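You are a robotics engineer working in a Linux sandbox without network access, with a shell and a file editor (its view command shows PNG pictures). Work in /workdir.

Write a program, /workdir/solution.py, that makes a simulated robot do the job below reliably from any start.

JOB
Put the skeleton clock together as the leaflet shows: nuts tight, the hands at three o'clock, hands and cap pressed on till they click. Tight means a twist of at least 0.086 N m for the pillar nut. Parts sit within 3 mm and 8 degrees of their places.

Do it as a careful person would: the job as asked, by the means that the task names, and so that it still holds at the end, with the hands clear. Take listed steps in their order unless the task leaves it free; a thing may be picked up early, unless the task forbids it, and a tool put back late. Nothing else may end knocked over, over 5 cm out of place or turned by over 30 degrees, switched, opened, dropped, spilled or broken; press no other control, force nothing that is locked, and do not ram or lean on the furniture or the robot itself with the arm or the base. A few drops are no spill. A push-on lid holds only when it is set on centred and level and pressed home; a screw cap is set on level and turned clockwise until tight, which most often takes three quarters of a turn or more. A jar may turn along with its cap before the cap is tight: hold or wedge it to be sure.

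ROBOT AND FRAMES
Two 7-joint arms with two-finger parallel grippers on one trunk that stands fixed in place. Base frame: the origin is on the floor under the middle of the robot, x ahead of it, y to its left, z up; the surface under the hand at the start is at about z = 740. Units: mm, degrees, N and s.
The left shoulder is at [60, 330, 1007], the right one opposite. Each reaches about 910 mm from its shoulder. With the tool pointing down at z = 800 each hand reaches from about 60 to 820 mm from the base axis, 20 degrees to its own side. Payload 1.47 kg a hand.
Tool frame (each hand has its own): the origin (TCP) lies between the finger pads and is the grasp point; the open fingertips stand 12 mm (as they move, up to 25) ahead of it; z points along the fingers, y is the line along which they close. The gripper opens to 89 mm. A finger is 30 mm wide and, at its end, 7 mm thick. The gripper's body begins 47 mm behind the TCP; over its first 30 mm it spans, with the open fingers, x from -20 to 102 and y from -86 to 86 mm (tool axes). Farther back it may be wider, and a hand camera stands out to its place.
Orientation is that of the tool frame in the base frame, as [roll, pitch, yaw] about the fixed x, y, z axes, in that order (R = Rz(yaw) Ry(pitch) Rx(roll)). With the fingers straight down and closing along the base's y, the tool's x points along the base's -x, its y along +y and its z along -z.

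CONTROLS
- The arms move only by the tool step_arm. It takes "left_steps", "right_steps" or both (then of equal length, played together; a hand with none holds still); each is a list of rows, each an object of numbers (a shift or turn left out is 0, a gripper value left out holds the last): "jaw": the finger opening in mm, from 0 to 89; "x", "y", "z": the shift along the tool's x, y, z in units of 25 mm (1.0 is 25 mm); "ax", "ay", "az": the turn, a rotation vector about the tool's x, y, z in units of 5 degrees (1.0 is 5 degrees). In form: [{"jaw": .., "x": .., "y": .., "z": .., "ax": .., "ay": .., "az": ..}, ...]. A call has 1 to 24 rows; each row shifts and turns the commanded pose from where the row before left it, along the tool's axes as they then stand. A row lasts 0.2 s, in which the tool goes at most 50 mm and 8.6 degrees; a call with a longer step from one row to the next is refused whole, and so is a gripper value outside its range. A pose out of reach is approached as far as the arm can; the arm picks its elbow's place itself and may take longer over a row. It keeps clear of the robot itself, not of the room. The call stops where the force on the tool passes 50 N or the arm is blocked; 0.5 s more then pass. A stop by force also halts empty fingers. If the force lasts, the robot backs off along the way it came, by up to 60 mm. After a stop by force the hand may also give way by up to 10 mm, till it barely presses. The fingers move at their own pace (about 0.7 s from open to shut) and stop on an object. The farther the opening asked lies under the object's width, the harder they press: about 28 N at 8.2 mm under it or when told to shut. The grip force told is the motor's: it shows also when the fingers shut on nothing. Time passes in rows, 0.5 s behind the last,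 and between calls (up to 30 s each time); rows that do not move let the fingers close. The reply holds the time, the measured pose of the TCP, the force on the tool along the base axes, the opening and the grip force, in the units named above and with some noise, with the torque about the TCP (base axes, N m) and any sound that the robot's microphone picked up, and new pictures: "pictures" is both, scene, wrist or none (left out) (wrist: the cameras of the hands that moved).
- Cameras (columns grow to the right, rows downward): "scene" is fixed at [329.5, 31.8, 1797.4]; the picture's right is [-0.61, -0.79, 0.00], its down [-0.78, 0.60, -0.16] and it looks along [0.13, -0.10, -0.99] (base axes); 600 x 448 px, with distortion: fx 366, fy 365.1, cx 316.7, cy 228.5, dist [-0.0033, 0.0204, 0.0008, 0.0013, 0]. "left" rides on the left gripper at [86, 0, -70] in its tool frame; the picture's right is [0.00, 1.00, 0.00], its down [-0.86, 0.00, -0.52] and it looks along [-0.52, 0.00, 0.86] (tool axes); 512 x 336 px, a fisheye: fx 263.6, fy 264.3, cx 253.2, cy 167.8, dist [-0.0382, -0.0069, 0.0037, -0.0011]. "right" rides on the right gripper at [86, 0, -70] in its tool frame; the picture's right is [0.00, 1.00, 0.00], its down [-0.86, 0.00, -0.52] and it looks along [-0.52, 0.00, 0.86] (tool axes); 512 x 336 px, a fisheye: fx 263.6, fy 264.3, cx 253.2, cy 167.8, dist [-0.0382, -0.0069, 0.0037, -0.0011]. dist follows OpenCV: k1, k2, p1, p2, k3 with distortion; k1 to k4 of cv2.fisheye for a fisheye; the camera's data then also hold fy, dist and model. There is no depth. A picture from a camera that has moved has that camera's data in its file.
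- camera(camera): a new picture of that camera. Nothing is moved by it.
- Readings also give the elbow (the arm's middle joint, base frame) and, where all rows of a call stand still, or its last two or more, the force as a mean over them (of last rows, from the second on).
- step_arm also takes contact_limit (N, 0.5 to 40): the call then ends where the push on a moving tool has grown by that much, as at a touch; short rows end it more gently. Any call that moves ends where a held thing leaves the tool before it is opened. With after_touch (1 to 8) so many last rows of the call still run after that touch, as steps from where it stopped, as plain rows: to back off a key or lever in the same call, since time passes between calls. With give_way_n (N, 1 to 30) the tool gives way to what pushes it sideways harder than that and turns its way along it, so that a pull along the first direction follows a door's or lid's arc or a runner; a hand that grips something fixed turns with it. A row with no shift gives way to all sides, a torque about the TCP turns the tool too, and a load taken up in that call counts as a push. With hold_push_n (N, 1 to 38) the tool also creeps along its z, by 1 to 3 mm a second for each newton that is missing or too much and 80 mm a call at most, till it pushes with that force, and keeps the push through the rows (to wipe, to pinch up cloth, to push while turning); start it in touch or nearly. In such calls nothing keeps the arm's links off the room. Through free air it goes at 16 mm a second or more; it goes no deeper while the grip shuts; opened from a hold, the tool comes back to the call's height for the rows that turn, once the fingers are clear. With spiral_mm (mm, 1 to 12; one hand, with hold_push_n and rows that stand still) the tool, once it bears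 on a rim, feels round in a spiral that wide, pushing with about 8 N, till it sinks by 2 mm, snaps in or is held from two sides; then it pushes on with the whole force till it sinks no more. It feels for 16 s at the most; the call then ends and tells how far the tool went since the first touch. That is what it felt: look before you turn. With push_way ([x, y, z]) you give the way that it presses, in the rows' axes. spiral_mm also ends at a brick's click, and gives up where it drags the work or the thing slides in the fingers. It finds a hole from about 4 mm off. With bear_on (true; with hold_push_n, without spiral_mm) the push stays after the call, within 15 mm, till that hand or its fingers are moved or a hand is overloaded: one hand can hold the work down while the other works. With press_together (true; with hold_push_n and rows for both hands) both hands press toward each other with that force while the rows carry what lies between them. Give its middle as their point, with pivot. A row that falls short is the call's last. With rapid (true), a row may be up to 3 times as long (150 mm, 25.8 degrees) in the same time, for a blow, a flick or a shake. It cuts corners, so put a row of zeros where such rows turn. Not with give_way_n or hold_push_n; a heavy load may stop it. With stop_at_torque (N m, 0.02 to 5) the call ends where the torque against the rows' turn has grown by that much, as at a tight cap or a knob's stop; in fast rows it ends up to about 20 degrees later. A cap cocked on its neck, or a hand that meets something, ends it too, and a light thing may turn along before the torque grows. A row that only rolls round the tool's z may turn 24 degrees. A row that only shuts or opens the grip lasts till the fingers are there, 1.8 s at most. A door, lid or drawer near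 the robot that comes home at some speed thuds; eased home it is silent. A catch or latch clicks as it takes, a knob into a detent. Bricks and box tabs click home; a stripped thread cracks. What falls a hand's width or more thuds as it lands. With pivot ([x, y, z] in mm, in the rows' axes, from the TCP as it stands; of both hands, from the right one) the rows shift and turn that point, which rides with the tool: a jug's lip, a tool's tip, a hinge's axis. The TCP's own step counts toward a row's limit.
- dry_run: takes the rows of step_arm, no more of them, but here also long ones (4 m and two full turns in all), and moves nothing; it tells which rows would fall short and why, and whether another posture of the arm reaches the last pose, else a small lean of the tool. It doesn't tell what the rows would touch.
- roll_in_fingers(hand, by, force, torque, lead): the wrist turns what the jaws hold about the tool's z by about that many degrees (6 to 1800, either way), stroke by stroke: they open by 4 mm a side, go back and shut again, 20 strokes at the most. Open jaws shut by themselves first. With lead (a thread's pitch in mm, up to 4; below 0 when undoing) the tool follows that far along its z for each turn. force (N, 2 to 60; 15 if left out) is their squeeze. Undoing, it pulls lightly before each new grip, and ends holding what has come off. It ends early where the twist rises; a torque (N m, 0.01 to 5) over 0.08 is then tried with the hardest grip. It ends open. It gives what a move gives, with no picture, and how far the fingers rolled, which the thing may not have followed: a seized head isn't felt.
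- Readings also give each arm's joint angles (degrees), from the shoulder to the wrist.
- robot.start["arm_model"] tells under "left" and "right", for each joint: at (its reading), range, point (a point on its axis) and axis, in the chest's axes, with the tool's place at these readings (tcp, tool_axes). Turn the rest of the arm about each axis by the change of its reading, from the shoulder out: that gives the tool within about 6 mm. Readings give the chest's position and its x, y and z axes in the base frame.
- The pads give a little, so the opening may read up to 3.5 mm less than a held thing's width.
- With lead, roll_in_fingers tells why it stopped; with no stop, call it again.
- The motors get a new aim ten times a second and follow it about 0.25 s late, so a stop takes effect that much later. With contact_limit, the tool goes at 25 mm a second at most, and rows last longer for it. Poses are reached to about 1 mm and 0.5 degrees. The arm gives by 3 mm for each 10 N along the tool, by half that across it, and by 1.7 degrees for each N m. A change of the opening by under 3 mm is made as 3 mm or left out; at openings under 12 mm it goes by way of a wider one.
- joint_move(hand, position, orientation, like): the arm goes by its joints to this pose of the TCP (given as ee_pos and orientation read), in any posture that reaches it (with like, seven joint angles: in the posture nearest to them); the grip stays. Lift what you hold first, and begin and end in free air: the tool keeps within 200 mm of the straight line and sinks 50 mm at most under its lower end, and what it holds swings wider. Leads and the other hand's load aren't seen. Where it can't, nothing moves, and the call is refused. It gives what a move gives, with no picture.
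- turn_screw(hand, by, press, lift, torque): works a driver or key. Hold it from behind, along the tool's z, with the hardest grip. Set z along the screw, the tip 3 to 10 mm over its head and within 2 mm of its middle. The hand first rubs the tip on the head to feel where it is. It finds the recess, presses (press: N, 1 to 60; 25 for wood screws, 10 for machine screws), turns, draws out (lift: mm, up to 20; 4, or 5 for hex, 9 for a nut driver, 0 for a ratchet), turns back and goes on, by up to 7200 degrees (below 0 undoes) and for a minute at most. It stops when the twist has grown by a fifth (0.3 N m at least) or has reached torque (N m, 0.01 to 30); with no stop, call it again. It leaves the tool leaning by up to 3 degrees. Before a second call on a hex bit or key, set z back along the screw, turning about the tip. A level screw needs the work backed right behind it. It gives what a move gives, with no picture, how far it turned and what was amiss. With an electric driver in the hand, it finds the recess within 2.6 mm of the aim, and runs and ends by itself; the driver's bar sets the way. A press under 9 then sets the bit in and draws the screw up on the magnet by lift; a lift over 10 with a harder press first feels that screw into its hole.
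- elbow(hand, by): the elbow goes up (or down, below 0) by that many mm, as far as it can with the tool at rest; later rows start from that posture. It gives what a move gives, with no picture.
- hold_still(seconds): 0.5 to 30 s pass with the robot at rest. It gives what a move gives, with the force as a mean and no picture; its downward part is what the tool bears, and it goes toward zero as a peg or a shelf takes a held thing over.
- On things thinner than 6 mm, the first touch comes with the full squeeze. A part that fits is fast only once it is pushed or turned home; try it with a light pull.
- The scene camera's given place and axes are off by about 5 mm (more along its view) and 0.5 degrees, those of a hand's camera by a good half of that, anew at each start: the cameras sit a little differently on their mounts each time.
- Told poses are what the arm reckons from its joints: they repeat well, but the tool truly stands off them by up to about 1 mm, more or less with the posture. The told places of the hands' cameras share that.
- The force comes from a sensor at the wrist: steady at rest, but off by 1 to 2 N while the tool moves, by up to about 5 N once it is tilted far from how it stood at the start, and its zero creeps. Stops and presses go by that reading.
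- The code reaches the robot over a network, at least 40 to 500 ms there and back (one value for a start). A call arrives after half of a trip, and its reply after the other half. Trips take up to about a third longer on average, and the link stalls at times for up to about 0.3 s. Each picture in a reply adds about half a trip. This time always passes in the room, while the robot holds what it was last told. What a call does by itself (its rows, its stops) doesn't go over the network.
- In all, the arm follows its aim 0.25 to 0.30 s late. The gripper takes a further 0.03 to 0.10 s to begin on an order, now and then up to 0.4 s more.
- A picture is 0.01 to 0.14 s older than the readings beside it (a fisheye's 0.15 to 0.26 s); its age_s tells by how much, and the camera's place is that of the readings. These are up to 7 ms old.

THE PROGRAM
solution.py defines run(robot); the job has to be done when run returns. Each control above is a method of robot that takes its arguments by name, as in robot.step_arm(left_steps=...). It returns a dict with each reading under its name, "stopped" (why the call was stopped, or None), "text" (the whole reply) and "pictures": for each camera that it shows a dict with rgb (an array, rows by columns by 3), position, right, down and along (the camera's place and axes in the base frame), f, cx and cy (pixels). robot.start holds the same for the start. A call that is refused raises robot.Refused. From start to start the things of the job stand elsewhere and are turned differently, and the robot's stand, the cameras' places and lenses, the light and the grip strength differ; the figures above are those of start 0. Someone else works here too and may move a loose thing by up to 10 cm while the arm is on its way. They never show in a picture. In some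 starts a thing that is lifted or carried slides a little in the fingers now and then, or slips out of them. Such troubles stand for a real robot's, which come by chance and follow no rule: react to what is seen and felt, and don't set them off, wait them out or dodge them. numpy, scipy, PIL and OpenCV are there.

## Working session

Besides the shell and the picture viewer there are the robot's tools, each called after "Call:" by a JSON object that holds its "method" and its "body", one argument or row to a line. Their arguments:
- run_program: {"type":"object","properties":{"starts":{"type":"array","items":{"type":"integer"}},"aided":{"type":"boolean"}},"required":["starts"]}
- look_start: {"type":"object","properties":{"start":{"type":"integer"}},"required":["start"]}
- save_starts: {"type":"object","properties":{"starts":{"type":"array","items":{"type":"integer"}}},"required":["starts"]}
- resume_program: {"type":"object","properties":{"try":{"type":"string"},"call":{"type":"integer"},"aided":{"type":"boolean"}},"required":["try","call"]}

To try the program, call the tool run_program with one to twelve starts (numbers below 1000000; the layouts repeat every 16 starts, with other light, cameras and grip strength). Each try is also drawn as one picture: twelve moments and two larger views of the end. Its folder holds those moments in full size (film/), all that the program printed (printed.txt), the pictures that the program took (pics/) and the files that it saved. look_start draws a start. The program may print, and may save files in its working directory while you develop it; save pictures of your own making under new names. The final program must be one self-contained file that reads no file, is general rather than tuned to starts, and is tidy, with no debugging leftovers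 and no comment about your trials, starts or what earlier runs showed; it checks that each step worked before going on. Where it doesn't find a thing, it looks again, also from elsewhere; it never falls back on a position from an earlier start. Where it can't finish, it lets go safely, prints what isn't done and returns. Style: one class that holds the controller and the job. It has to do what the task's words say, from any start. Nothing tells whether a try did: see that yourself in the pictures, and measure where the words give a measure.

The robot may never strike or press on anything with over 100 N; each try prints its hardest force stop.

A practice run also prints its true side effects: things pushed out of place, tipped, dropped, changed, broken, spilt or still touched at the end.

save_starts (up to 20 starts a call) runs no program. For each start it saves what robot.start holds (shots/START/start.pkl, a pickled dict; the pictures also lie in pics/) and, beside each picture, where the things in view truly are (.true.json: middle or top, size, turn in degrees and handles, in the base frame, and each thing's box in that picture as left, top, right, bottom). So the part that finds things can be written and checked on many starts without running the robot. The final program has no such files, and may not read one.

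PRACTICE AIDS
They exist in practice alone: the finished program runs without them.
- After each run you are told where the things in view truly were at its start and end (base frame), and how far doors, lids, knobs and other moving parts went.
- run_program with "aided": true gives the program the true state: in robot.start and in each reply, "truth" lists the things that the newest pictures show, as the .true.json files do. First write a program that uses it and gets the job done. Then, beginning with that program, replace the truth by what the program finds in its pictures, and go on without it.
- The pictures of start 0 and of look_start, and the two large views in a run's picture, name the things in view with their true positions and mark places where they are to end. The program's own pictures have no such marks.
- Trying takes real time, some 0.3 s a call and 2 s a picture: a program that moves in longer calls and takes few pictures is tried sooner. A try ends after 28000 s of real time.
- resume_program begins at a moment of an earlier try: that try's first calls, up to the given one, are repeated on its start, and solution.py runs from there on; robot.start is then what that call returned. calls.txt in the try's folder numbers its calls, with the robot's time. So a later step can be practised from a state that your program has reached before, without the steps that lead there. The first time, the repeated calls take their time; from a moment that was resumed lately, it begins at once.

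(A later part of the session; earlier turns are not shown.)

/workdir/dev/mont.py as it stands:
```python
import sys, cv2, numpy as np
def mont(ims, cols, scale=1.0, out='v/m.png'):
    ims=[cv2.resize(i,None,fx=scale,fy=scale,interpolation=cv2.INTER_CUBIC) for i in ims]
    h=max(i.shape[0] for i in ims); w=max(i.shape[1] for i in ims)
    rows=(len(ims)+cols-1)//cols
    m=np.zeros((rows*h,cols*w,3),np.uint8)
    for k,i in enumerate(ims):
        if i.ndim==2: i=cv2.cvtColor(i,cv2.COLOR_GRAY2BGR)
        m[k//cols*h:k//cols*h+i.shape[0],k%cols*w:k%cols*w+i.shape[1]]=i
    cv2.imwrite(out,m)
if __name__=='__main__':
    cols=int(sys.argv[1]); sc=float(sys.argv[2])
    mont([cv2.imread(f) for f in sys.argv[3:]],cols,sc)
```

```bash
cd /workdir && ls -la . dev src runs && cat dev/base.py
```

```text
.:
total 48
drwxr-xr-x  9 agent agent 4096 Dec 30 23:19 .
drwxr-xr-x 22 root  root  4096 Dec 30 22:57 ..
drwxr-xr-x  2 agent agent 4096 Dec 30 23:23 dev
drwxr-xr-x  2 agent agent 4096 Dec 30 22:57 pics
drwxr-xr-x  8 agent agent 4096 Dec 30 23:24 runs
drwxr-xr-x 18 agent agent 4096 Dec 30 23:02 shots
-rw-r--r--  1 agent agent 7675 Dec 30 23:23 solution.py
drwxr-xr-x  2 agent agent 4096 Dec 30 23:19 src
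drwxr-xr-x  3 agent agent 4096 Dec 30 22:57 start0
drwxr-xr-x  2 agent agent 4096 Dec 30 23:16 v

dev:
total 64
drwxr-xr-x 2 agent agent 4096 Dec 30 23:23 .
drwxr-xr-x 9 agent agent 4096 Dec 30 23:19 ..
-rw-r--r-- 1 agent agent 6023 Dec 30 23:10 base.py
-rw-r--r-- 1 agent agent 1311 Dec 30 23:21 clock.pkl
-rw-r--r-- 1 agent agent  719 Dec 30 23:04 e1.py
-rw-r--r-- 1 agent agent  902 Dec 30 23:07 e2.py
-rw-r--r-- 1 agent agent 2025 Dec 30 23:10 e3.py
-rw-r--r-- 1 agent agent 1652 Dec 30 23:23 e4.py
-rw-r--r-- 1 agent agent 1814 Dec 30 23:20 m_clock.py
-rw-r--r-- 1 agent agent 3914 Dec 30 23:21 m_parts.py
-rw-r--r-- 1 agent agent 8253 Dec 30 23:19 meas.py
-rw-r--r-- 1 agent agent  625 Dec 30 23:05 mont.py
-rw-r--r-- 1 agent agent 1251 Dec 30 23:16 vis0.py

runs:
total 32
drwxr-xr-x 8 agent agent 4096 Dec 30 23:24 .
drwxr-xr-x 9 agent agent 4096 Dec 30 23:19 ..
drwxr-xr-x 3 agent agent 4096 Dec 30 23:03 002_start11
drwxr-xr-x 4 agent agent 4096 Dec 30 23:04 003_start0
drwxr-xr-x 4 agent agent 4096 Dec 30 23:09 004_start0
drwxr-xr-x 4 agent agent 4096 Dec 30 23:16 005_start2
drwxr-xr-x 4 agent agent 4096 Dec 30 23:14 005_start3
drwxr-xr-x 4 agent agent 4096 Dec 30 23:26 006_start0

src:
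total 12
drwxr-xr-x 2 agent agent 4096 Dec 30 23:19 .
drwxr-xr-x 9 agent agent 4096 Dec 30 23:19 ..
-rw-r--r-- 1 agent agent 1696 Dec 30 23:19 a_geom.py
import math, pickle, time
import numpy as np, cv2
from scipy.spatial.transform import Rotation as Rot

def rpy(o): return Rot.from_euler('xyz', o, degrees=True).as_matrix()
def rz(a): return Rot.from_euler('z', a, degrees=True).as_matrix()
def ry(a): return Rot.from_euler('y', a, degrees=True).as_matrix()
def rx(a): return Rot.from_euler('x', a, degrees=True).as_matrix()
DOWN = np.diag([-1., 1., -1.])
CAM_P = np.array([86., 0, -70])
CAM_A = np.array([-0.5187, 0, 0.855])

class X:
    def __init__(s, robot):
        s.r = robot; s.last = robot.start; s.shots = []; s.log=[]
    def pose(s, h):
        return np.array(s.last[h + '_ee_pos'], float), rpy(s.last[h + '_orientation'])
    def rows(s, h, p1, R1, step=40., turn=8., jaw=None, start=None):
        p0, R0 = start or s.pose(h)
        rv = Rot.from_matrix(R0.T @ R1).as_rotvec()
        n = int(max(1, math.ceil(np.linalg.norm(p1 - p0) / step), math.ceil(np.degrees(np.linalg.norm(rv)) / turn)))
        out = []
        for i in range(n):
            R = R0 @ Rot.from_rotvec(rv * i / n).as_matrix()
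            d = R.T @ (p1 - p0) / n / 25
            a = np.degrees(rv) / n / 5
            row = dict(x=d[0], y=d[1], z=d[2], ax=a[0], ay=a[1], az=a[2])
            row = {k: float(v) for k, v in row.items()}
            if jaw is not None: row['jaw'] = float(jaw)
            out.append(row)
        return out
    def step(s, h, rows, **kw):
        s.last = s.r.step_arm(**{h + '_steps': rows}, **kw)
        return s.last
    def move(s, h, p, R=None, step=40., turn=8., jaw=None, still=0, **kw):
        p = np.array(p, float)
        if R is None: R = s.pose(h)[1]
        rows = s.rows(h, p, R, step, turn, jaw) + [{}] * still
        for i in range(0, len(rows), 24):
            r = s.step(h, rows[i:i + 24], **kw)
            if r['stopped']:
                print('STOP', r['stopped']); break
        q, Q = s.pose(h)
        print(h, 'move', p.round(1), 'err', (q - p).round(2), np.degrees(Rot.from_matrix(Q @ R.T).as_rotvec()).round(2), 't', s.last['clock'], 'J', s.last[h + '_joint angles'], 'F', s.last[h+'_wrist_force'])
        return r
    def shot(s, h, tag=''):
        r = s.r.camera(camera=h)
        pic = dict(r['pictures'][h]); pic['tag'] = tag; pic['hand'] = h
        if h != 'scene':
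            pic['tcp'], pic['R'] = s.pose(h)
            pic['jaw'] = s.last[h + '_grip_width']
        if 'truth' in r: pic['truth'] = r['truth']
        s.shots.append(pic)
        return pic
    def view(s, h, target, dist, yaw=0, tilt=31.2):
        """camera axis through target, tilt from vertical"""
        R = rz(yaw) @ ry(-(tilt - 31.2)) @ DOWN
        c = np.array(target, float) - R @ CAM_A * dist
        return c - R @ CAM_P, R
    def save(s, name='shots.pkl'):
        pickle.dump(s.shots, open(name, 'wb'))

JP = np.array([[0,0,0],[0,0,0],[0,0,293],[52.5,0,293],[-25,0,635.5],[-25,0,635.5],[-101,0,732.5]],float)
JLO = np.array([-175,-116,-175,-3,-175,-95,-175.]); JHI = np.array([175,118,175,181,175,178,175.])
SIDE = {'left': 1, 'right': -1}
def fk(h, q):
    R = np.eye(3); t = np.array([60., 330 * SIDE[h], 1007]); P = []; A = []
    for i in range(7):
        a = math.radians(q[i]); P.append(R @ JP[i] + t)
        if i % 2: 
            c, s = math.cos(a), math.sin(a); Q = np.array([[c,0,s],[0,1,0],[-s,0,c]]); A.append(R[:,1])
        else:
            a *= -SIDE[h]; c, s = math.cos(a), math.sin(a); Q = np.array([[c,-s,0],[s,c,0],[0,0,1]]); A.append(-SIDE[h]*R[:,2])
        t = t + R @ (JP[i] - Q @ JP[i]); R = R @ Q
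    return R @ [-101, 0, 882.4] + t, R * [-1, -1, 1], np.array(P), np.array(A)
def ik(h, p, R):
    d = p - [60, 330 * SIDE[h], 1007]
    az = math.degrees(math.atan2(d[1], d[0]))
    tl = math.degrees(math.atan2(R[:2, 2] @ d[:2] / np.linalg.norm(d[:2]), -R[2, 2]))
    q = np.array([-SIDE[h] * az, 40, 0, 80, 0, 60 - tl, 0.])
    if abs(q[5]) < 15: q[5] = math.copysign(15, q[5])
    R0 = fk(h, q)[1]; M = R0.T @ R
    q[6] = -SIDE[h] * math.degrees(math.atan2(M[1,0]-M[0,1], M[0,0]+M[1,1]))
    for it in range(60):
        pp, RR, P, A = fk(h, q)
        e = np.r_[p - pp, 200 * Rot.from_matrix(R @ RR.T).as_rotvec()]
        if np.linalg.norm(e) < .05: break
        J = np.vstack([np.cross(A, pp - P).T, 200 * A.T]); J[:, 2] = 0
        dq = np.degrees(np.linalg.solve(J.T @ J + 100 * np.eye(7), J.T @ e))
        q += dq * min(1, 20 / np.abs(dq).max())
    q[6] = (q[6] + 180) % 360 - 180
    return q, np.linalg.norm(e)
def jmove(s, h, p, R):
    q, e = ik(h, np.array(p, float), R)
    try:
        s.last = s.r.joint_move(hand=h, position=[float(v) for v in p], orientation=[float(v) for v in Rot.from_matrix(R).as_euler('xyz', degrees=True)], like=[float(v) for v in np.clip(q, JLO, JHI)])
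    except s.r.Refused as ex:
        print('REFUSED', ex, q.round(1), e); return False
    pp, Q = s.pose(h)
    print(h, 'jmove', np.round(p,1), 'err', (pp - p).round(2), np.degrees(Rot.from_matrix(Q @ R.T).as_rotvec()).round(2), 't', s.last['clock'], 'J', s.last[h + '_joint angles'], 'want', q.round(), round(e, 1), s.last['stopped'])
    return True
X.jmove = jmove
PARK = {'left': ([230, 520, 1050], rz(200) @ DOWN), 'right': ([230, -520, 1050], rz(160) @ DOWN)}
def orbit(x, h, c, tag, yaws, tilts, floor=795):
    az = math.degrees(math.atan2(c[1] - 330 * SIDE[h], c[0] - 60))
    first = True
    for k, dy in enumerate(yaws):
        for tilt in (tilts if k % 2 == 0 else tilts[::-1]):
            for d in range(100, 300, 5):
                p, R = x.view(h, c, d, az + dy, tilt)
                low = min((p + R @ v)[2] for v in ([15, 0, 14], [-15, 0, 14], [110, 0, -50], [110, 0, -90]))
                if low > floor: break
            q, e = ik(h, p, R)
            if e > 1 or (q < JLO).any() or (q > JHI).any(): continue
            if first:
                x.jmove(h, p + [0, 0, 130], R); first = False
            else:
                x.move(h, x.pose(h)[0] + [0, 0, 25])
            x.move(h, p, R, still=2)
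            x.shot(h, tag)
    x.move(h, x.pose(h)[0] + [0, 0, 130])
```

```bash
cd /workdir && cat dev/e4.py && cat src/a_geom.py && cat dev/meas.py
```

```text
import builtins
LOG=open('log.txt','w')
def print(*a): builtins.print(*a,file=LOG,flush=True)
def run(robot):
    x = X(robot)
    PARK = {'left': ([300, 420, 1000], rz(200) @ DOWN), 'right': ([300, -420, 1000], rz(160) @ DOWN)}
    for h in SIDE: x.jmove(h, *PARK[h])
    T=robot.start['truth']
    c=np.array([t for t in T if t['name']=='clock back'][0]['centre'],float)
    for h,ys in (('right',(-380,-210,-40)),('left',(460,290,120))):
        for k,y in enumerate(ys):
            for cx,tl in ((490,0),(540,20),(640,31),(760,31))[::1-2*(k%2)]:
                R=ry(-tl)@rz(180)@DOWN
                x.move(h,np.array([cx,y,1000.])-R@CAM_P,R,still=2); x.shot(h,'survey')
        az = math.degrees(math.atan2(c[1] - 330 * SIDE[h], c[0] - 60))
        for dy,tilt in ((180,0),(100,30),(50,45),(180,0),(260,30),(310,45),(260,30))[:]:
            p,R=x.view(h,c,235,az+dy,tilt)
            if ik(h,p,R)[1]>1: continue
            x.move(h,p,R,still=2); x.shot(h,'clock')
        x.jmove(h, *PARK[h])
    if c[1]==1:
        h='right'
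        for tgt in ([450,-300,900],[520,-250,870],[600,-300,900]):
            R=rz(170)@DOWN
            for i in range(5): x.move(h,tgt,R)
            for i in range(2): x.step(h,[{}]); print('zero',x.last[h+'_ee_pos'],x.last[h+'_orientation'])
            for i in range(4): x.step(h,[{'x':.2/25}]); print('x.2',x.last[h+'_ee_pos'],x.last[h+'_orientation'])
            for i in range(4): x.step(h,[{'z':3/25}]); print('z3',x.last[h+'_ee_pos'],x.last[h+'_orientation'])
            for i in range(3): x.step(h,[{'z':3/25}]*3,contact_limit=3); print('z9',x.last[h+'_ee_pos'],x.last[h+'_orientation'])
    x.save()
import math
from types import SimpleNamespace as Record

import cv2
import numpy as np
from scipy.spatial.transform import Rotation

X, Y, Z = np.eye(3)


# ---------------------------------------------------------------- frames (4 x 4, mm)

def frame(at=(0, 0, 0), axes=np.eye(3)):
    pose = np.eye(4)
    pose[:3, :3], pose[:3, 3] = axes, at
    return pose


def shift(x=0., y=0., z=0.):
    return frame((x, y, z))


def turn(axis, degrees):
    return frame(axes=cv2.Rodrigues(np.asarray(axis, float) * math.radians(degrees))[0])


def inverse(pose):
    return frame(-pose[:3, 3] @ pose[:3, :3], pose[:3, :3].T)


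def carry(pose, points):
    return np.asarray(points, float) @ pose[:3, :3].T + pose[:3, 3]


def rotvec(axes):
    return Rotation.from_matrix(axes).as_rotvec()


def nudged(pose, twist):
    """The pose shifted, and turned about its own origin, along the outer axes."""
    return frame(pose[:3, 3] + twist[:3], cv2.Rodrigues(np.array(twist[3:], float))[0] @ pose[:3, :3])


def gap(one, other):
    """Distance in mm and angle in degrees between two poses."""
    cosine = (np.trace(one[:3, :3].T @ other[:3, :3]) - 1) / 2
    return np.linalg.norm(one[:3, 3] - other[:3, 3]), math.degrees(math.acos(np.clip(cosine, -1, 1)))


def unit(vector):
    return vector / (np.linalg.norm(vector, axis=-1, keepdims=True) + 1e-12)


def heading(vector):
    return math.degrees(math.atan2(vector[1], vector[0]))


def tilt_of(pose):
    return math.degrees(math.acos(np.clip(pose[2, 2], -1, 1)))


def wrap(degrees):
    return (degrees + 180) % 360 - 180


def polar(radius, degrees):
    return radius * math.cos(math.radians(degrees)), radius * math.sin(math.radians(degrees))
"""dev-only parametric model fitter"""
import sys,pickle; sys.path.insert(0,'/workdir/src'); sys.path.insert(0,'/workdir/dev')
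from a_geom import *
from mont import mont
np.set_printoptions(precision=2,suppress=True,linewidth=160)
def mkview(p):
    T=frame(p['position'],Rotation.from_matrix(np.c_[p['right'],p['down'],p['along']]).as_matrix())
    return Record(told=T,T=T,p=p,img=cv2.GaussianBlur(p['rgb'].astype(np.float32),(0,0),.6),tool=frame(p['tcp'],p['R']),jaw=p['jaw'],d=np.zeros(6))
def project(v,P):
    p=v.p;x,y,z=((P-v.T[:3,3])@v.T[:3,:3]).T
    r=np.hypot(x,y)+1e-9;t=np.arctan2(r,z);k=p['dist'];t2=t*t
    s=t*(1+t2*(k[0]+t2*(k[1]+t2*(k[2]+t2*k[3]))))/r
    return np.stack([p['cx']+p['f']*x*s,p['cy']+p['fy']*y*s],-1)
# prim: dict(k='round',x,y,r,z0,z1,ri,edges='tbs'), 'hole' (x,y,r,z,v), 'bar' (x0,y0,x1,y1,r0,r1,z0,z1), 'poly'(pts,z,z0)
def samples(prims,eye):
    P=[];T=[];V=[]
    def add(p,t,m,v):
        e=eye-p;P.append(p);T.append(t);V.append(((e*m).sum(1)>0)|(v*e[:,2]>0))
    def circ(x,y,r,z,v,sg,n):
        a=np.arange(n)*2*np.pi/n;m=np.c_[np.cos(a),np.sin(a),0*a]
        add(m*r+[x,y,z],np.cross(Z,m),m*sg,v)
    for q in prims:
        if q[0]=='round':
            _,x,y,r,z0,z1,ri,ed,n=q
            if 't' in ed: circ(x,y,r,z1,1,1,n)
            if 'b' in ed: circ(x,y,r,z0,-1,1,n)
            if ri: circ(x,y,ri,z1,1,-1,n)
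            if 's' in ed:
                d=eye[:2]-[x,y];a=math.atan2(d[1],d[0]);b=math.acos(min(1,r/np.linalg.norm(d)))
                for s in(-1,1):
                    zz=z0+(z1-z0)*(np.arange(12)+.5)/12
                    p=np.c_[0*zz+x+r*math.cos(a+s*b),0*zz+y+r*math.sin(a+s*b),zz]
                    P.append(p);T.append(np.tile(Z,(12,1)));V.append(np.full(12,np.linalg.norm(d)>.15*abs(eye[2]-z1)))
        elif q[0]=='ball':
            _,x,y,r,z=q;c=np.array([x,y,z]);d=unit(eye-c);u=unit(np.cross(d,Z));w=np.cross(u,d)
            a=np.linspace(.3,np.pi-.3,8)[:,None];P.append(c+r*(np.cos(a)*u+np.sin(a)*w));T.append(-np.sin(a)*u+np.cos(a)*w);V.append(np.ones(8,bool))
        elif q[0]=='hole':
            _,x,y,r,z,n=q;circ(x,y,r,z,1,-1,n)
        elif q[0]=='bar':
            _,x0,y0,x1,y1,r0,r1,z0,z1,n=q;a=np.array([x0,y0,0]);b=np.array([x1,y1,0]);t=unit(b-a);f=((np.arange(n)+.5)/n)[:,None]
            for s in(-1,1):
                m=np.cross(Z,t)*s
                for z,v in((z1,1),(z0,-1)):
                    add(a+(b-a)*f+m*(r0+(r1-r0)*f)+Z*z,np.tile(t,(n,1)),np.tile(m,(n,1)),v)
        elif q[0]=='line':
            _,a,b,m,v,n=q;a=np.array(a,float);b=np.array(b,float);f=((np.arange(n)+.5)/n)[:,None]
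            add(a+(b-a)*f,np.tile(unit(b-a),(n,1)),np.tile(m,(n,1)),v)
    return np.vstack(P),np.vstack(T),np.concatenate(V)
def hidden(prims,P,eye):
    D=eye-P;H=np.zeros(len(P),bool);e=.25
    for q in prims:
        if q[0]=='round':
            _,x,y,r,z0,z1,ri,ed,n=q
            t0=(z0+e-P[:,2])/D[:,2];t1=(z1-e-P[:,2])/D[:,2];lo=np.maximum(np.minimum(t0,t1),0);hi=np.minimum(np.maximum(t0,t1),1)
            o=P[:,:2]-[x,y];d=D[:,:2];tc=np.clip(-(o*d).sum(1)/(d*d).sum(1),lo,hi);f=lambda t:np.linalg.norm(o+d*t[:,None],axis=1)
            H|=(hi>lo)&(f(tc)<r-e)&(np.maximum(f(lo),f(hi))>ri+e)
            H|=(np.linalg.norm(o,axis=1)<r-e)&(np.linalg.norm(o,axis=1)>ri+e)&(P[:,2]>z0-.1)&(P[:,2]<z1+.1)&(r<14)&(np.linalg.norm(o,axis=1)>3.6)&(z1-z0<7)
        elif q[0]=='bar':
            _,x0,y0,x1,y1,r0,r1,z0,z1,n=q;a=np.array([x0,y0]);b=np.array([x1,y1])-a
            for z in (z1,(z0+z1)/2):
                t=(z-P[:,2])/D[:,2];o=P[:,:2]+D[:,:2]*t[:,None]-a;f=np.clip(o@b/(b@b),0,1);dd=np.linalg.norm(o-f[:,None]*b,axis=1)
                H|=(t>-1e-4)&(dd<r0+(r1-r0)*f-e)&((t>1e-4)|(dd>3.8)|(r0<4))
    return H
def fingermask(v):
    m=np.zeros(v.img.shape[:2],np.uint8);w=v.jaw/2
    for s in(-1,1):
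        for (z0,z1,t,xx) in((-25,14,13,17),(-70,-22,45,20)):
            g=np.array([[x,s*y,z] for x in(-xx,xx) for y in(w-2 if z1>0 else w-25,w+t) for z in np.linspace(z0,z1,5)])
            cv2.fillConvexPoly(m,cv2.convexHull(project(v,carry(v.tool,g)).astype(np.int32)),1)
    yy,xx=np.mgrid[:336,:512];m[np.hypot(xx-253,yy-168)>250]=1;m[:4]=1;m[-4:]=1
    return m
def measure(v,P,T,sig):
    u=project(v,P);t=unit(project(v,P+T*.2)-u);n=np.c_[-t[:,1],t[:,0]]
    s=np.arange(-int(6*sig+1),int(6*sig+1)+1)*.5
    pr=0
    for k in(-1,0,1):
        g=(u[:,None]+n[:,None]*s[:,None]+k*1.2*t[:,None]).astype(np.float32)
        pr=pr+cv2.remap(v.img,g[...,0],g[...,1],cv2.INTER_LINEAR)/3
    G=np.linalg.norm(pr[:,2:]-pr[:,:-2],axis=2);s=s[1:-1]
    G=G/(np.linalg.norm(pr[:,1:-1],axis=2)*.3+30)
    pk=np.zeros_like(G);pk[:,1:-1]=(G[:,1:-1]>=G[:,2:])&(G[:,1:-1]>G[:,:-2])
    sc=pk*G*np.exp(-s**2/2/sig**2);j=np.clip(sc.argmax(1),1,len(s)-2);i=np.arange(len(u))
    off=s[j]+.5*np.clip(.5*(G[i,j-1]-G[i,j+1])/np.minimum(G[i,j-1]-2*G[i,j]+G[i,j+1],-1e-6),-.5,.5)
    g=G[i,j];w=g*g/(g*g+.15**2)*(sc.max(1)>0)/(1+(off/sig*1.3)**2)**2
    J=np.stack([((project(v,P+a*.1)-u)*n).sum(1)/.1 for a in np.eye(3)],1)
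    return u,n,off,w,J
def solve(groups,build,par,free,sigs,mountfree=True,vsig=.4,verbose=True):
    """groups: list of Record(views,pose,mount(Record(d)),dof)"""
    names=list(free);mounts=list({id(g.mount):g.mount for g in groups}.values())
    views=[v for g in groups for v in g.views];par0=dict(par)
    for v in views:
        if not hasattr(v,'mask'): v.mask=fingermask(v)
    n0=len(names);n1=n0+6*len(groups);n2=n1+6*len(mounts);N=n2+6*len(views)
    def upd():
        for g in groups:
            for v in g.views: v.T=nudged(v.told@nudged(np.eye(4),g.mount.d),v.d)
    for sig in sigs:
        upd();A=np.zeros((N,N));b=np.zeros(N);prims=build(par);alt=[build({**par,k:par[k]+.01}) for k in names];k=0;rs=[]
        for gi,g in enumerate(groups):
            mi=[m is g.mount for m in mounts].index(True)
            for v in g.views:
                eye=carry(inverse(g.pose),v.T[:3,3]);P,T,V=samples(prims,eye);V&=~hidden(prims,P,eye)
                W=carry(g.pose,P);u=project(v,W).round().astype(int);V&=v.mask[np.clip(u[:,1],0,335),np.clip(u[:,0],0,511)]==0
                if V.sum()<5: k+=1;continue
                W=W[V];u,n,off,w,J=measure(v,W,T[V]@g.pose[:3,:3].T,sig);v.dbg=(u,n,off,w)
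                Jp=np.array([(((samples(a,eye)[0]-P)[V]/.01@g.pose[:3,:3].T)*J).sum(1) for a in alt]).reshape(n0,len(W)).T
                Jc=-np.c_[J,np.cross(W-v.T[:3,3],J)];Rc=v.T[:3,:3]
                M=np.c_[Jp,J,np.cross(W-g.pose[:3,3],J),Jc[:,:3]@Rc,Jc[:,3:]@Rc,Jc]
                ix=np.r_[0:n0,n0+6*gi+np.arange(6),n1+6*mi+np.arange(6),n2+6*k+np.arange(6)];k+=1
                A[np.ix_(ix,ix)]+=M.T@(M*w[:,None]);b[ix]+=M.T@(off*w);rs.append(np.c_[off,w])
        pri=np.r_[[free[k] for k in names],np.concatenate([g.dof for g in groups]),np.tile(np.r_[[3]*3,[.008]*3] if mountfree else [1e-5]*6,len(mounts)),np.tile(np.r_[[vsig]*3,[vsig*.002]*3],len(views))]
        cur=np.r_[[par[k]-par0[k] for k in names],np.zeros(n1-n0),np.concatenate([m.d*mountfree for m in mounts]),np.concatenate([v.d for v in views])]
        A+=np.diag(1/pri**2);d=np.linalg.solve(A,b-cur/pri**2)
        for i,k in enumerate(names): par[k]+=d[i]
        for i,g in enumerate(groups): g.pose=nudged(g.pose,d[n0+6*i:n0+6*i+6])
        for i,m in enumerate(mounts): m.d=m.d+d[n1+6*i:n1+6*i+6]
        for i,v in enumerate(views): v.d=v.d+d[n2+6*i:n2+6*i+6]
    upd();rs=np.vstack(rs)
    if verbose:
        print('rms',np.sqrt((rs[:,0]**2*rs[:,1]).sum()/rs[:,1].sum()).round(2),'w',rs[:,1].mean().round(2),{k:round(float(par[k]),2) for k in names})
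        for g in groups: print('  pose',g.pose[:3,3],round(heading(g.pose[:,0]),2),round(tilt_of(g.pose),2),'mount',g.mount.d[:3],np.degrees(g.mount.d[3:]),'view sd',np.std([v.d[:3] for v in g.views],0))
def draw(v,half=None,c=None,sc=3):
    im=cv2.resize(v.p['rgb'][...,::-1],None,fx=sc,fy=sc,interpolation=cv2.INTER_CUBIC);u,n,off,w=v.dbg
    for a,ww in zip((u+.5)*sc-.5,w): cv2.circle(im,tuple(a.round().astype(int)),1 if sc>3 else 0,(0,255,0) if ww>.3 else (0,0,255),-1)
    lo=np.maximum((u.min(0)-6)*sc,0).astype(int);hi=((u.max(0)+6)*sc).astype(int)
    return im[lo[1]:hi[1],lo[0]:hi[0]][::-1,::-1].copy()
FLAT=np.r_[50,50,1e-4,1e-6,1e-6,1]
FREE=np.r_[50,50,50,1,1,1]
```

```bash
cd /workdir && cat runs/006_start0/log.txt | cut -c1-260 | head -50; cat runs/006_start0/printed.txt | head -20; ls runs/006_start0 runs/006_start0/film; head -50 runs/006_start0/calls.txt | cut -c1-300
```

```text
left jmove [ 300  420 1000] err [-0.2  0.2  0.1] [-0.15 -0.16  0.1 ] t 3.6 J [-20.7, -45.3, -0.1, 148.6, 0.2, 76.6, -0.6] want [-21. -45.   0. 149.  -0.  77.  -1.] 0.0 None
right jmove [ 300 -420 1000] err [-0.1  0.  -0.3] [-0.09  0.03  0.1 ] t 7.5 J [-20.0, -45.2, -0.3, 148.6, -0.3, 76.6, -0.3] want [-21. -45.   0. 149.   0.  77.  -1.] 0.0 None
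right move [ 404. -380.  930.] err [ 0.7  0.3 -0.1] [ 0.1 -0.  -0.1] t 9.4 J [-11.5, -21.2, 3.1, 144.3, 1.5, 56.8, -9.3] F [0.1, -0.1, 0.1]
right move [ 483.1 -380.   904.8] err [-1.23 -0.9   0.49] [-0.09 -0.   -0.03] t 11.6 J [-9.0, -14.8, 1.8, 150.7, 6.8, 24.5, -12.8] F [0.1, 0.0, -0.1]
right move [ 602.3 -380.   895.7] err [0.76 0.7  0.29] [ 0.09 -0.2  -0.05] t 13.9 J [-6.8, 6.1, 2.9, 136.0, 15.6, 7.0, -18.9] F [0.1, -0.3, 0.2]
right move [ 722.3 -380.   895.7] err [-0.04 -0.2  -0.81] [ 0.09  0.1  -0.05] t 16.0 J [-3.5, 25.2, -0.7, 108.6, 9.3, 15.5, -12.3] F [-0.3, -0.1, 0.0]
right move [ 722.3 -210.   895.7] err [-0.24 -0.5  -0.01] [ 0.17 -0.   -0.1 ] t 18.5 J [22.4, 27.2, -12.6, 106.1, -2.3, 16.9, 14.9] F [-0.2, -0.2, 0.3]
right move [ 602.3 -210.   895.7] err [-0.34 -0.3  -0.31] [-0.09  0.1   0.05] t 20.6 J [36.8, 8.6, -25.0, 133.0, -18.7, 9.5, 30.6] F [0.0, -0.3, 0.1]
right move [ 483.1 -210.   904.8] err [ 0.47 -0.4  -0.01] [ 0.  -0.1  0.2] t 22.9 J [39.3, -12.2, -22.9, 146.6, -22.9, 27.0, 34.8] F [-0.2, -0.4, 0.2]
right move [ 404. -210.  930.] err [0.  0.7 0.7] [-0.3  0.1  0.3] t 25.0 J [43.3, -19.1, -22.5, 141.0, -8.9, 57.3, 26.5] F [0.2, -0.3, -0.1]
right move [404. -40. 930.] err [ 0.6  0.7 -0.2] [-0.  -0.1 -0.2] t 27.5 J [51.1, -1.3, -10.9, 124.7, -0.4, 56.5, 40.6] F [0.1, -0.4, -0.2]
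right move [483.1 -40.  904.8] err [ 0.17 -1.1  -0.51] [-0.09  0.   -0.33] t 29.6 J [49.3, 3.5, -11.9, 129.2, -21.3, 33.2, 54.3] F [-0.1, -0.3, 0.3]
right move [602.3 -40.  895.7] err [-0.34  0.3  -0.51] [0.09 0.2  0.15] t 31.8 J [49.2, 19.4, -20.2, 116.0, -25.7, 20.9, 53.7] F [-0.2, -0.2, 0.0]
right move [722.3 -40.  895.7] err [ 0.36 -0.    0.39] [-0.   0.2  0.1] t 34.1 J [35.3, 37.3, -12.0, 88.3, -13.6, 28.1, 37.9] F [-0.5, 0.1, 0.1]
right move [550.7 -18.9 927.6] err [-0.05  0.08 -0.18] [ 0.09 -0.3  -0.23] t 36.7 J [24.9, 8.2, 7.3, 127.7, -4.1, 12.7, 3.3] F [-0.1, -0.2, 0.3]
right move [604.3 -23.5 928.6] err [-0.34  0.08 -0.15] [ 0.   -0.    0.22] t 40.3 J [33.3, 32.1, -4.8, 79.4, 1.5, 68.3, 76.1] F [-0.2, -0.3, -0.2]
right move [573.2 -64.5 915.6] err [ 0.96  0.1  -0.08] [ 0.01  0.1  -0.05] t 43.3 J [31.8, 18.7, -9.2, 104.0, 18.9, 51.9, 109.9] F [0.4, 0.0, -0.2]
right move [550.7 -18.9 927.6] err [-0.65  0.48 -0.08] [-0.27 -0.05 -0.03] t 48.2 J [25.9, 8.1, 6.4, 127.4, -3.7, 13.4, 2.8] F [-0.3, -0.1, -0.1]
right move [569.4  31.6 928.6] err [ 0.42 -0.55 -0.05] [ 0.26 -0.11  0.02] t 51.9 J [20.8, 33.3, 19.4, 79.4, -9.9, 68.7, -71.6] F [0.1, 0.0, 0.3]
right move [519.   21.  915.6] err [-0.61  0.89  0.22] [-0.12 -0.07  0.2 ] t 54.8 J [21.2, 19.7, 22.6, 104.0, -24.6, 53.2, -106.3] F [0.0, -0.1, 0.1]
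right move [569.4  31.6 928.6] err [ 0.12 -1.15  0.25] [0.05 0.13 0.12] t 57.9 J [22.2, 33.2, 17.5, 79.1, -8.7, 69.0, -72.5] F [0.4, -0.2, 0.0]
right jmove [ 300 -420 1000] err [-0.2 -0.5  0. ] [-0.13 -0.06 -0.3 ] t 60.7 J [-19.9, -45.2, -0.5, 148.6, -0.4, 76.5, 0.1] want [-21. -45.   0. 149.   0.  77.  -1.] 0.0 None
left move [404. 460. 930.] err [-0.2  0.2 -0.5] [0.4 0.2 0.2] t 62.7 J [-15.9, -17.1, -4.4, 140.9, -2.1, 56.3, -18.7] F [0.1, -0.2, 0.1]
left move [483.1 460.  904.8] err [ 0.27 -0.3   0.29] [-0.19  0.2  -0.17] t 64.9 J [-10.8, -10.8, -7.8, 146.2, 11.3, 26.2, -28.1] F [-0.2, -0.1, -0.5]
STOP stopped in row 2 (left hand): the force on the tool passed its limit at 50 N (the readings are from after the stop); the commanded pose is now the measured one
left move [602.3 460.  895.7] err [-100.24   -0.9     7.39] [0.  8.9 0. ] t 66.3 J [-9.4, -7.9, -8.0, 144.8, 14.2, 22.6, -29.6] F [0.0, -0.5, -0.2]
STOP stopped in row 3 (left hand): the force on the tool passed its limit at 50 N (the readings are from after the stop); the commanded pose is now the measured one
left move [722.3 460.  895.7] err [-172.54   -2.      5.79] [ 0.18  7.3  -0.01] t 68.0 J [-7.7, 0.0, -7.4, 137.2, 16.8, 20.6, -29.8] F [0.0, -0.1, -0.3]
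left move [722.3 290.  895.7] err [-0.74 -0.7   0.39] [ 0.   0.1 -0.4] t 70.9 J [10.6, 25.0, -7.2, 109.1, 2.7, 15.2, 2.1] F [-0.1, -0.2, -0.3]
left move [602.3 290.  895.7] err [-0.64 -0.5  -0.71] [-0.09  0.1   0.15] t 73.0 J [18.2, 6.0, -14.3, 136.7, -7.0, 6.7, 11.3] F [0.0, -0.5, -0.6]
left move [483.1 290.  904.8] err [ 0.27 -0.4   0.19] [-0.09 -0.1   0.17] t 75.1 J [18.5, -15.0, -13.3, 150.5, -12.5, 24.6, 15.7] F [-0.1, -0.1, -0.3]
left move [404. 290. 930.] err [-0.4  0.3  0.7] [ 0.1 -0.1 -0.1] t 77.2 J [20.6, -22.4, -13.1, 144.7, -6.0, 57.2, 11.6] F [0.1, -0.1, 0.1]
left move [404. 120. 930.] err [ 1.  -0.8 -0.7] [ 0.1 -0.1 -0.1] t 79.7 J [29.7, -9.9, 1.8, 134.1, 0.2, 55.8, 31.2] F [0.1, 0.0, 0.3]
left move [483.1 120.  904.8] err [-1.03  0.3   0.49] [-0.09  0.3   0.07] t 81.8 J [25.2, -4.7, 3.3, 139.1, -18.5, 29.3, 43.5] F [0.1, -0.1, -0.3]
left move [602.3 120.  895.7] err [ 0.46  0.5  -0.81] [-0.17 -0.    0.1 ] t 84.2 J [22.8, 12.7, -1.7, 124.3, -37.6, 17.1, 55.1] F [-0.1, -0.4, -0.5]
left move [722.3 120.  895.7] err [ 0.06 -0.2   0.79] [ 0.17 -0.2   0.  ] t 86.3 J [18.8, 30.8, -0.2, 98.0, -24.8, 23.3, 39.1] F [-0.1, 0.3, -0.8]
left move [550.6  20.8 927.6] err [-0.1   0.61 -0.28] [-0.    0.    0.12] t 89.0 J [10.0, 8.5, 21.6, 127.7, -10.4, 13.5, 8.0] F [-0.3, -0.4, -0.6]
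left move [569.5 -29.7 928.6] err [-0.16 -0.12  0.35] [-0.2   0.3  -0.18] t 92.7 J [11.1, 36.2, 33.4, 78.7, -18.6, 70.7, -66.9] F [0.0, -0.2, 0.0]
left move [519.1 -19.2 915.6] err [ 0.23 -0.12 -0.38] [ 0.18 -0.26  0.25] t 95.7 J [6.5, 22.9, 39.8, 103.7, -33.0, 55.8, -100.6] F [0.0, 0.0, -0.2]
left move [550.6  20.8 927.6] err [ 0.   -0.39  0.32] [-0.27  0.05 -0.23] t 100.6 J [9.1, 8.6, 22.6, 127.6, -9.2, 13.3, 6.6] F [-0.3, -0.6, -0.7]
left move [604.3  25.5 928.6] err [0.03 0.05 0.35] [ 0.01 -0.28  0.12] t 104.3 J [21.9, 32.0, 10.6, 79.9, -7.4, 68.2, 81.5] F [-0.1, -0.2, 0.0]
left move [573.1  66.5 915.6] err [-0.06  0.62  0.22] [ 0.06  0.3  -0.05] t 107.2 J [17.4, 18.3, 6.6, 104.5, 12.6, 51.0, 113.9] F [0.1, -0.5, 0.0]
left move [604.3  25.5 928.6] err [ 0.63 -0.45 -0.25] [-0.13 -0.15 -0.08] t 110.1 J [22.3, 32.3, 10.0, 79.5, -7.0, 68.3, 81.1] F [-0.1, -0.2, -0.2]
left jmove [ 300  420 1000] err [-0.6  0.4  0.2] [-0.13  0.06 -0.1 ] t 113.0 J [-20.1, -45.2, -0.5, 148.5, -0.3, 76.8, -0.5] want [-21. -45.   0. 149.  -0.  77.  -1.] 0.0 None
right move [ 450. -300.  900.] err [0.4 1.1 0.2] [-0.06  0.21  0.1 ] t 115.0 J [-10.6, -10.0, 14.9, 139.0, 3.2, 50.9, 11.9] F [0.3, -0.5, -0.1]
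right move [ 450. -300.  900.] err [ 0.2 -1.2  0.1] [ 0.1  -0.02 -0.1 ] t 116.0 J [-10.7, -10.2, 14.7, 139.4, 3.4, 50.5, 11.6] F [0.1, -0.6, 0.2]
right move [ 450. -300.  900.] err [-0.6 -0.2 -0.2] [ 0.1  -0.02 -0.1 ] t 116.9 J [-10.7, -10.3, 14.7, 139.5, 3.5, 50.5, 11.7] F [0.0, -0.7, 0.1]
right move [ 450. -300.  900.] err [-0.1  0.1 -0.2] [ 0.1  -0.02 -0.1 ] t 117.9 J [-10.6, -10.2, 14.8, 139.4, 3.4, 50.5, 11.8] F [0.4, -0.6, 0.0]
right move [ 450. -300.  900.] err [-0.1  0.1 -0.2] [ 0.1  -0.02 -0.1 ] t 118.8 J [-10.6, -10.2, 14.8, 139.4, 3.4, 50.5, 11.8] F [0.2, -0.5, 0.0]
zero [449.9, -299.9, 899.8] [-179.9, 0.0, -10.1]
runs/006_start0:
calls.txt
film
film.png
log.txt
pics
printed.txt
shots.pkl
solution.py

runs/006_start0/film:
00_0s.png
01_14s.png
02_34s.png
03_48s.png
04_61s.png
05_73s.png
06_93s.png
07_107s.png
08_120s.png
09_134s.png
10_159s.png
11_171s.png
1 3.6 s joint_move
2 7.5 s joint_move
3 9.4 s step_arm
4 9.7 s camera
5 11.6 s step_arm
6 11.8 s camera
7 13.9 s step_arm
8 14.1 s camera
9 16.0 s step_arm
10 16.2 s camera
11 18.5 s step_arm
12 18.7 s camera
13 20.6 s step_arm
14 20.9 s camera
15 22.9 s step_arm
16 23.1 s camera
17 25.0 s step_arm
18 25.2 s camera
19 27.5 s step_arm
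20 27.8 s camera
21 29.6 s step_arm
22 29.9 s camera
23 31.8 s step_arm
24 32.0 s camera
25 34.1 s step_arm
26 34.3 s camera
27 36.7 s step_arm
28 36.9 s camera
29 40.3 s step_arm
30 40.6 s camera
31 43.3 s step_arm
32 43.5 s camera
33 48.2 s step_arm
34 48.4 s camera
35 51.9 s step_arm
36 52.1 s camera
37 54.8 s step_arm
38 55.1 s camera
39 57.9 s step_arm
40 58.1 s camera
41 60.7 s joint_move
42 62.7 s step_arm
43 63.0 s camera
44 64.9 s step_arm
45 65.1 s camera
46 66.3 s step_arm
47 66.6 s camera
48 68.0 s step_arm
49 68.2 s camera
50 70.9 s step_arm
```

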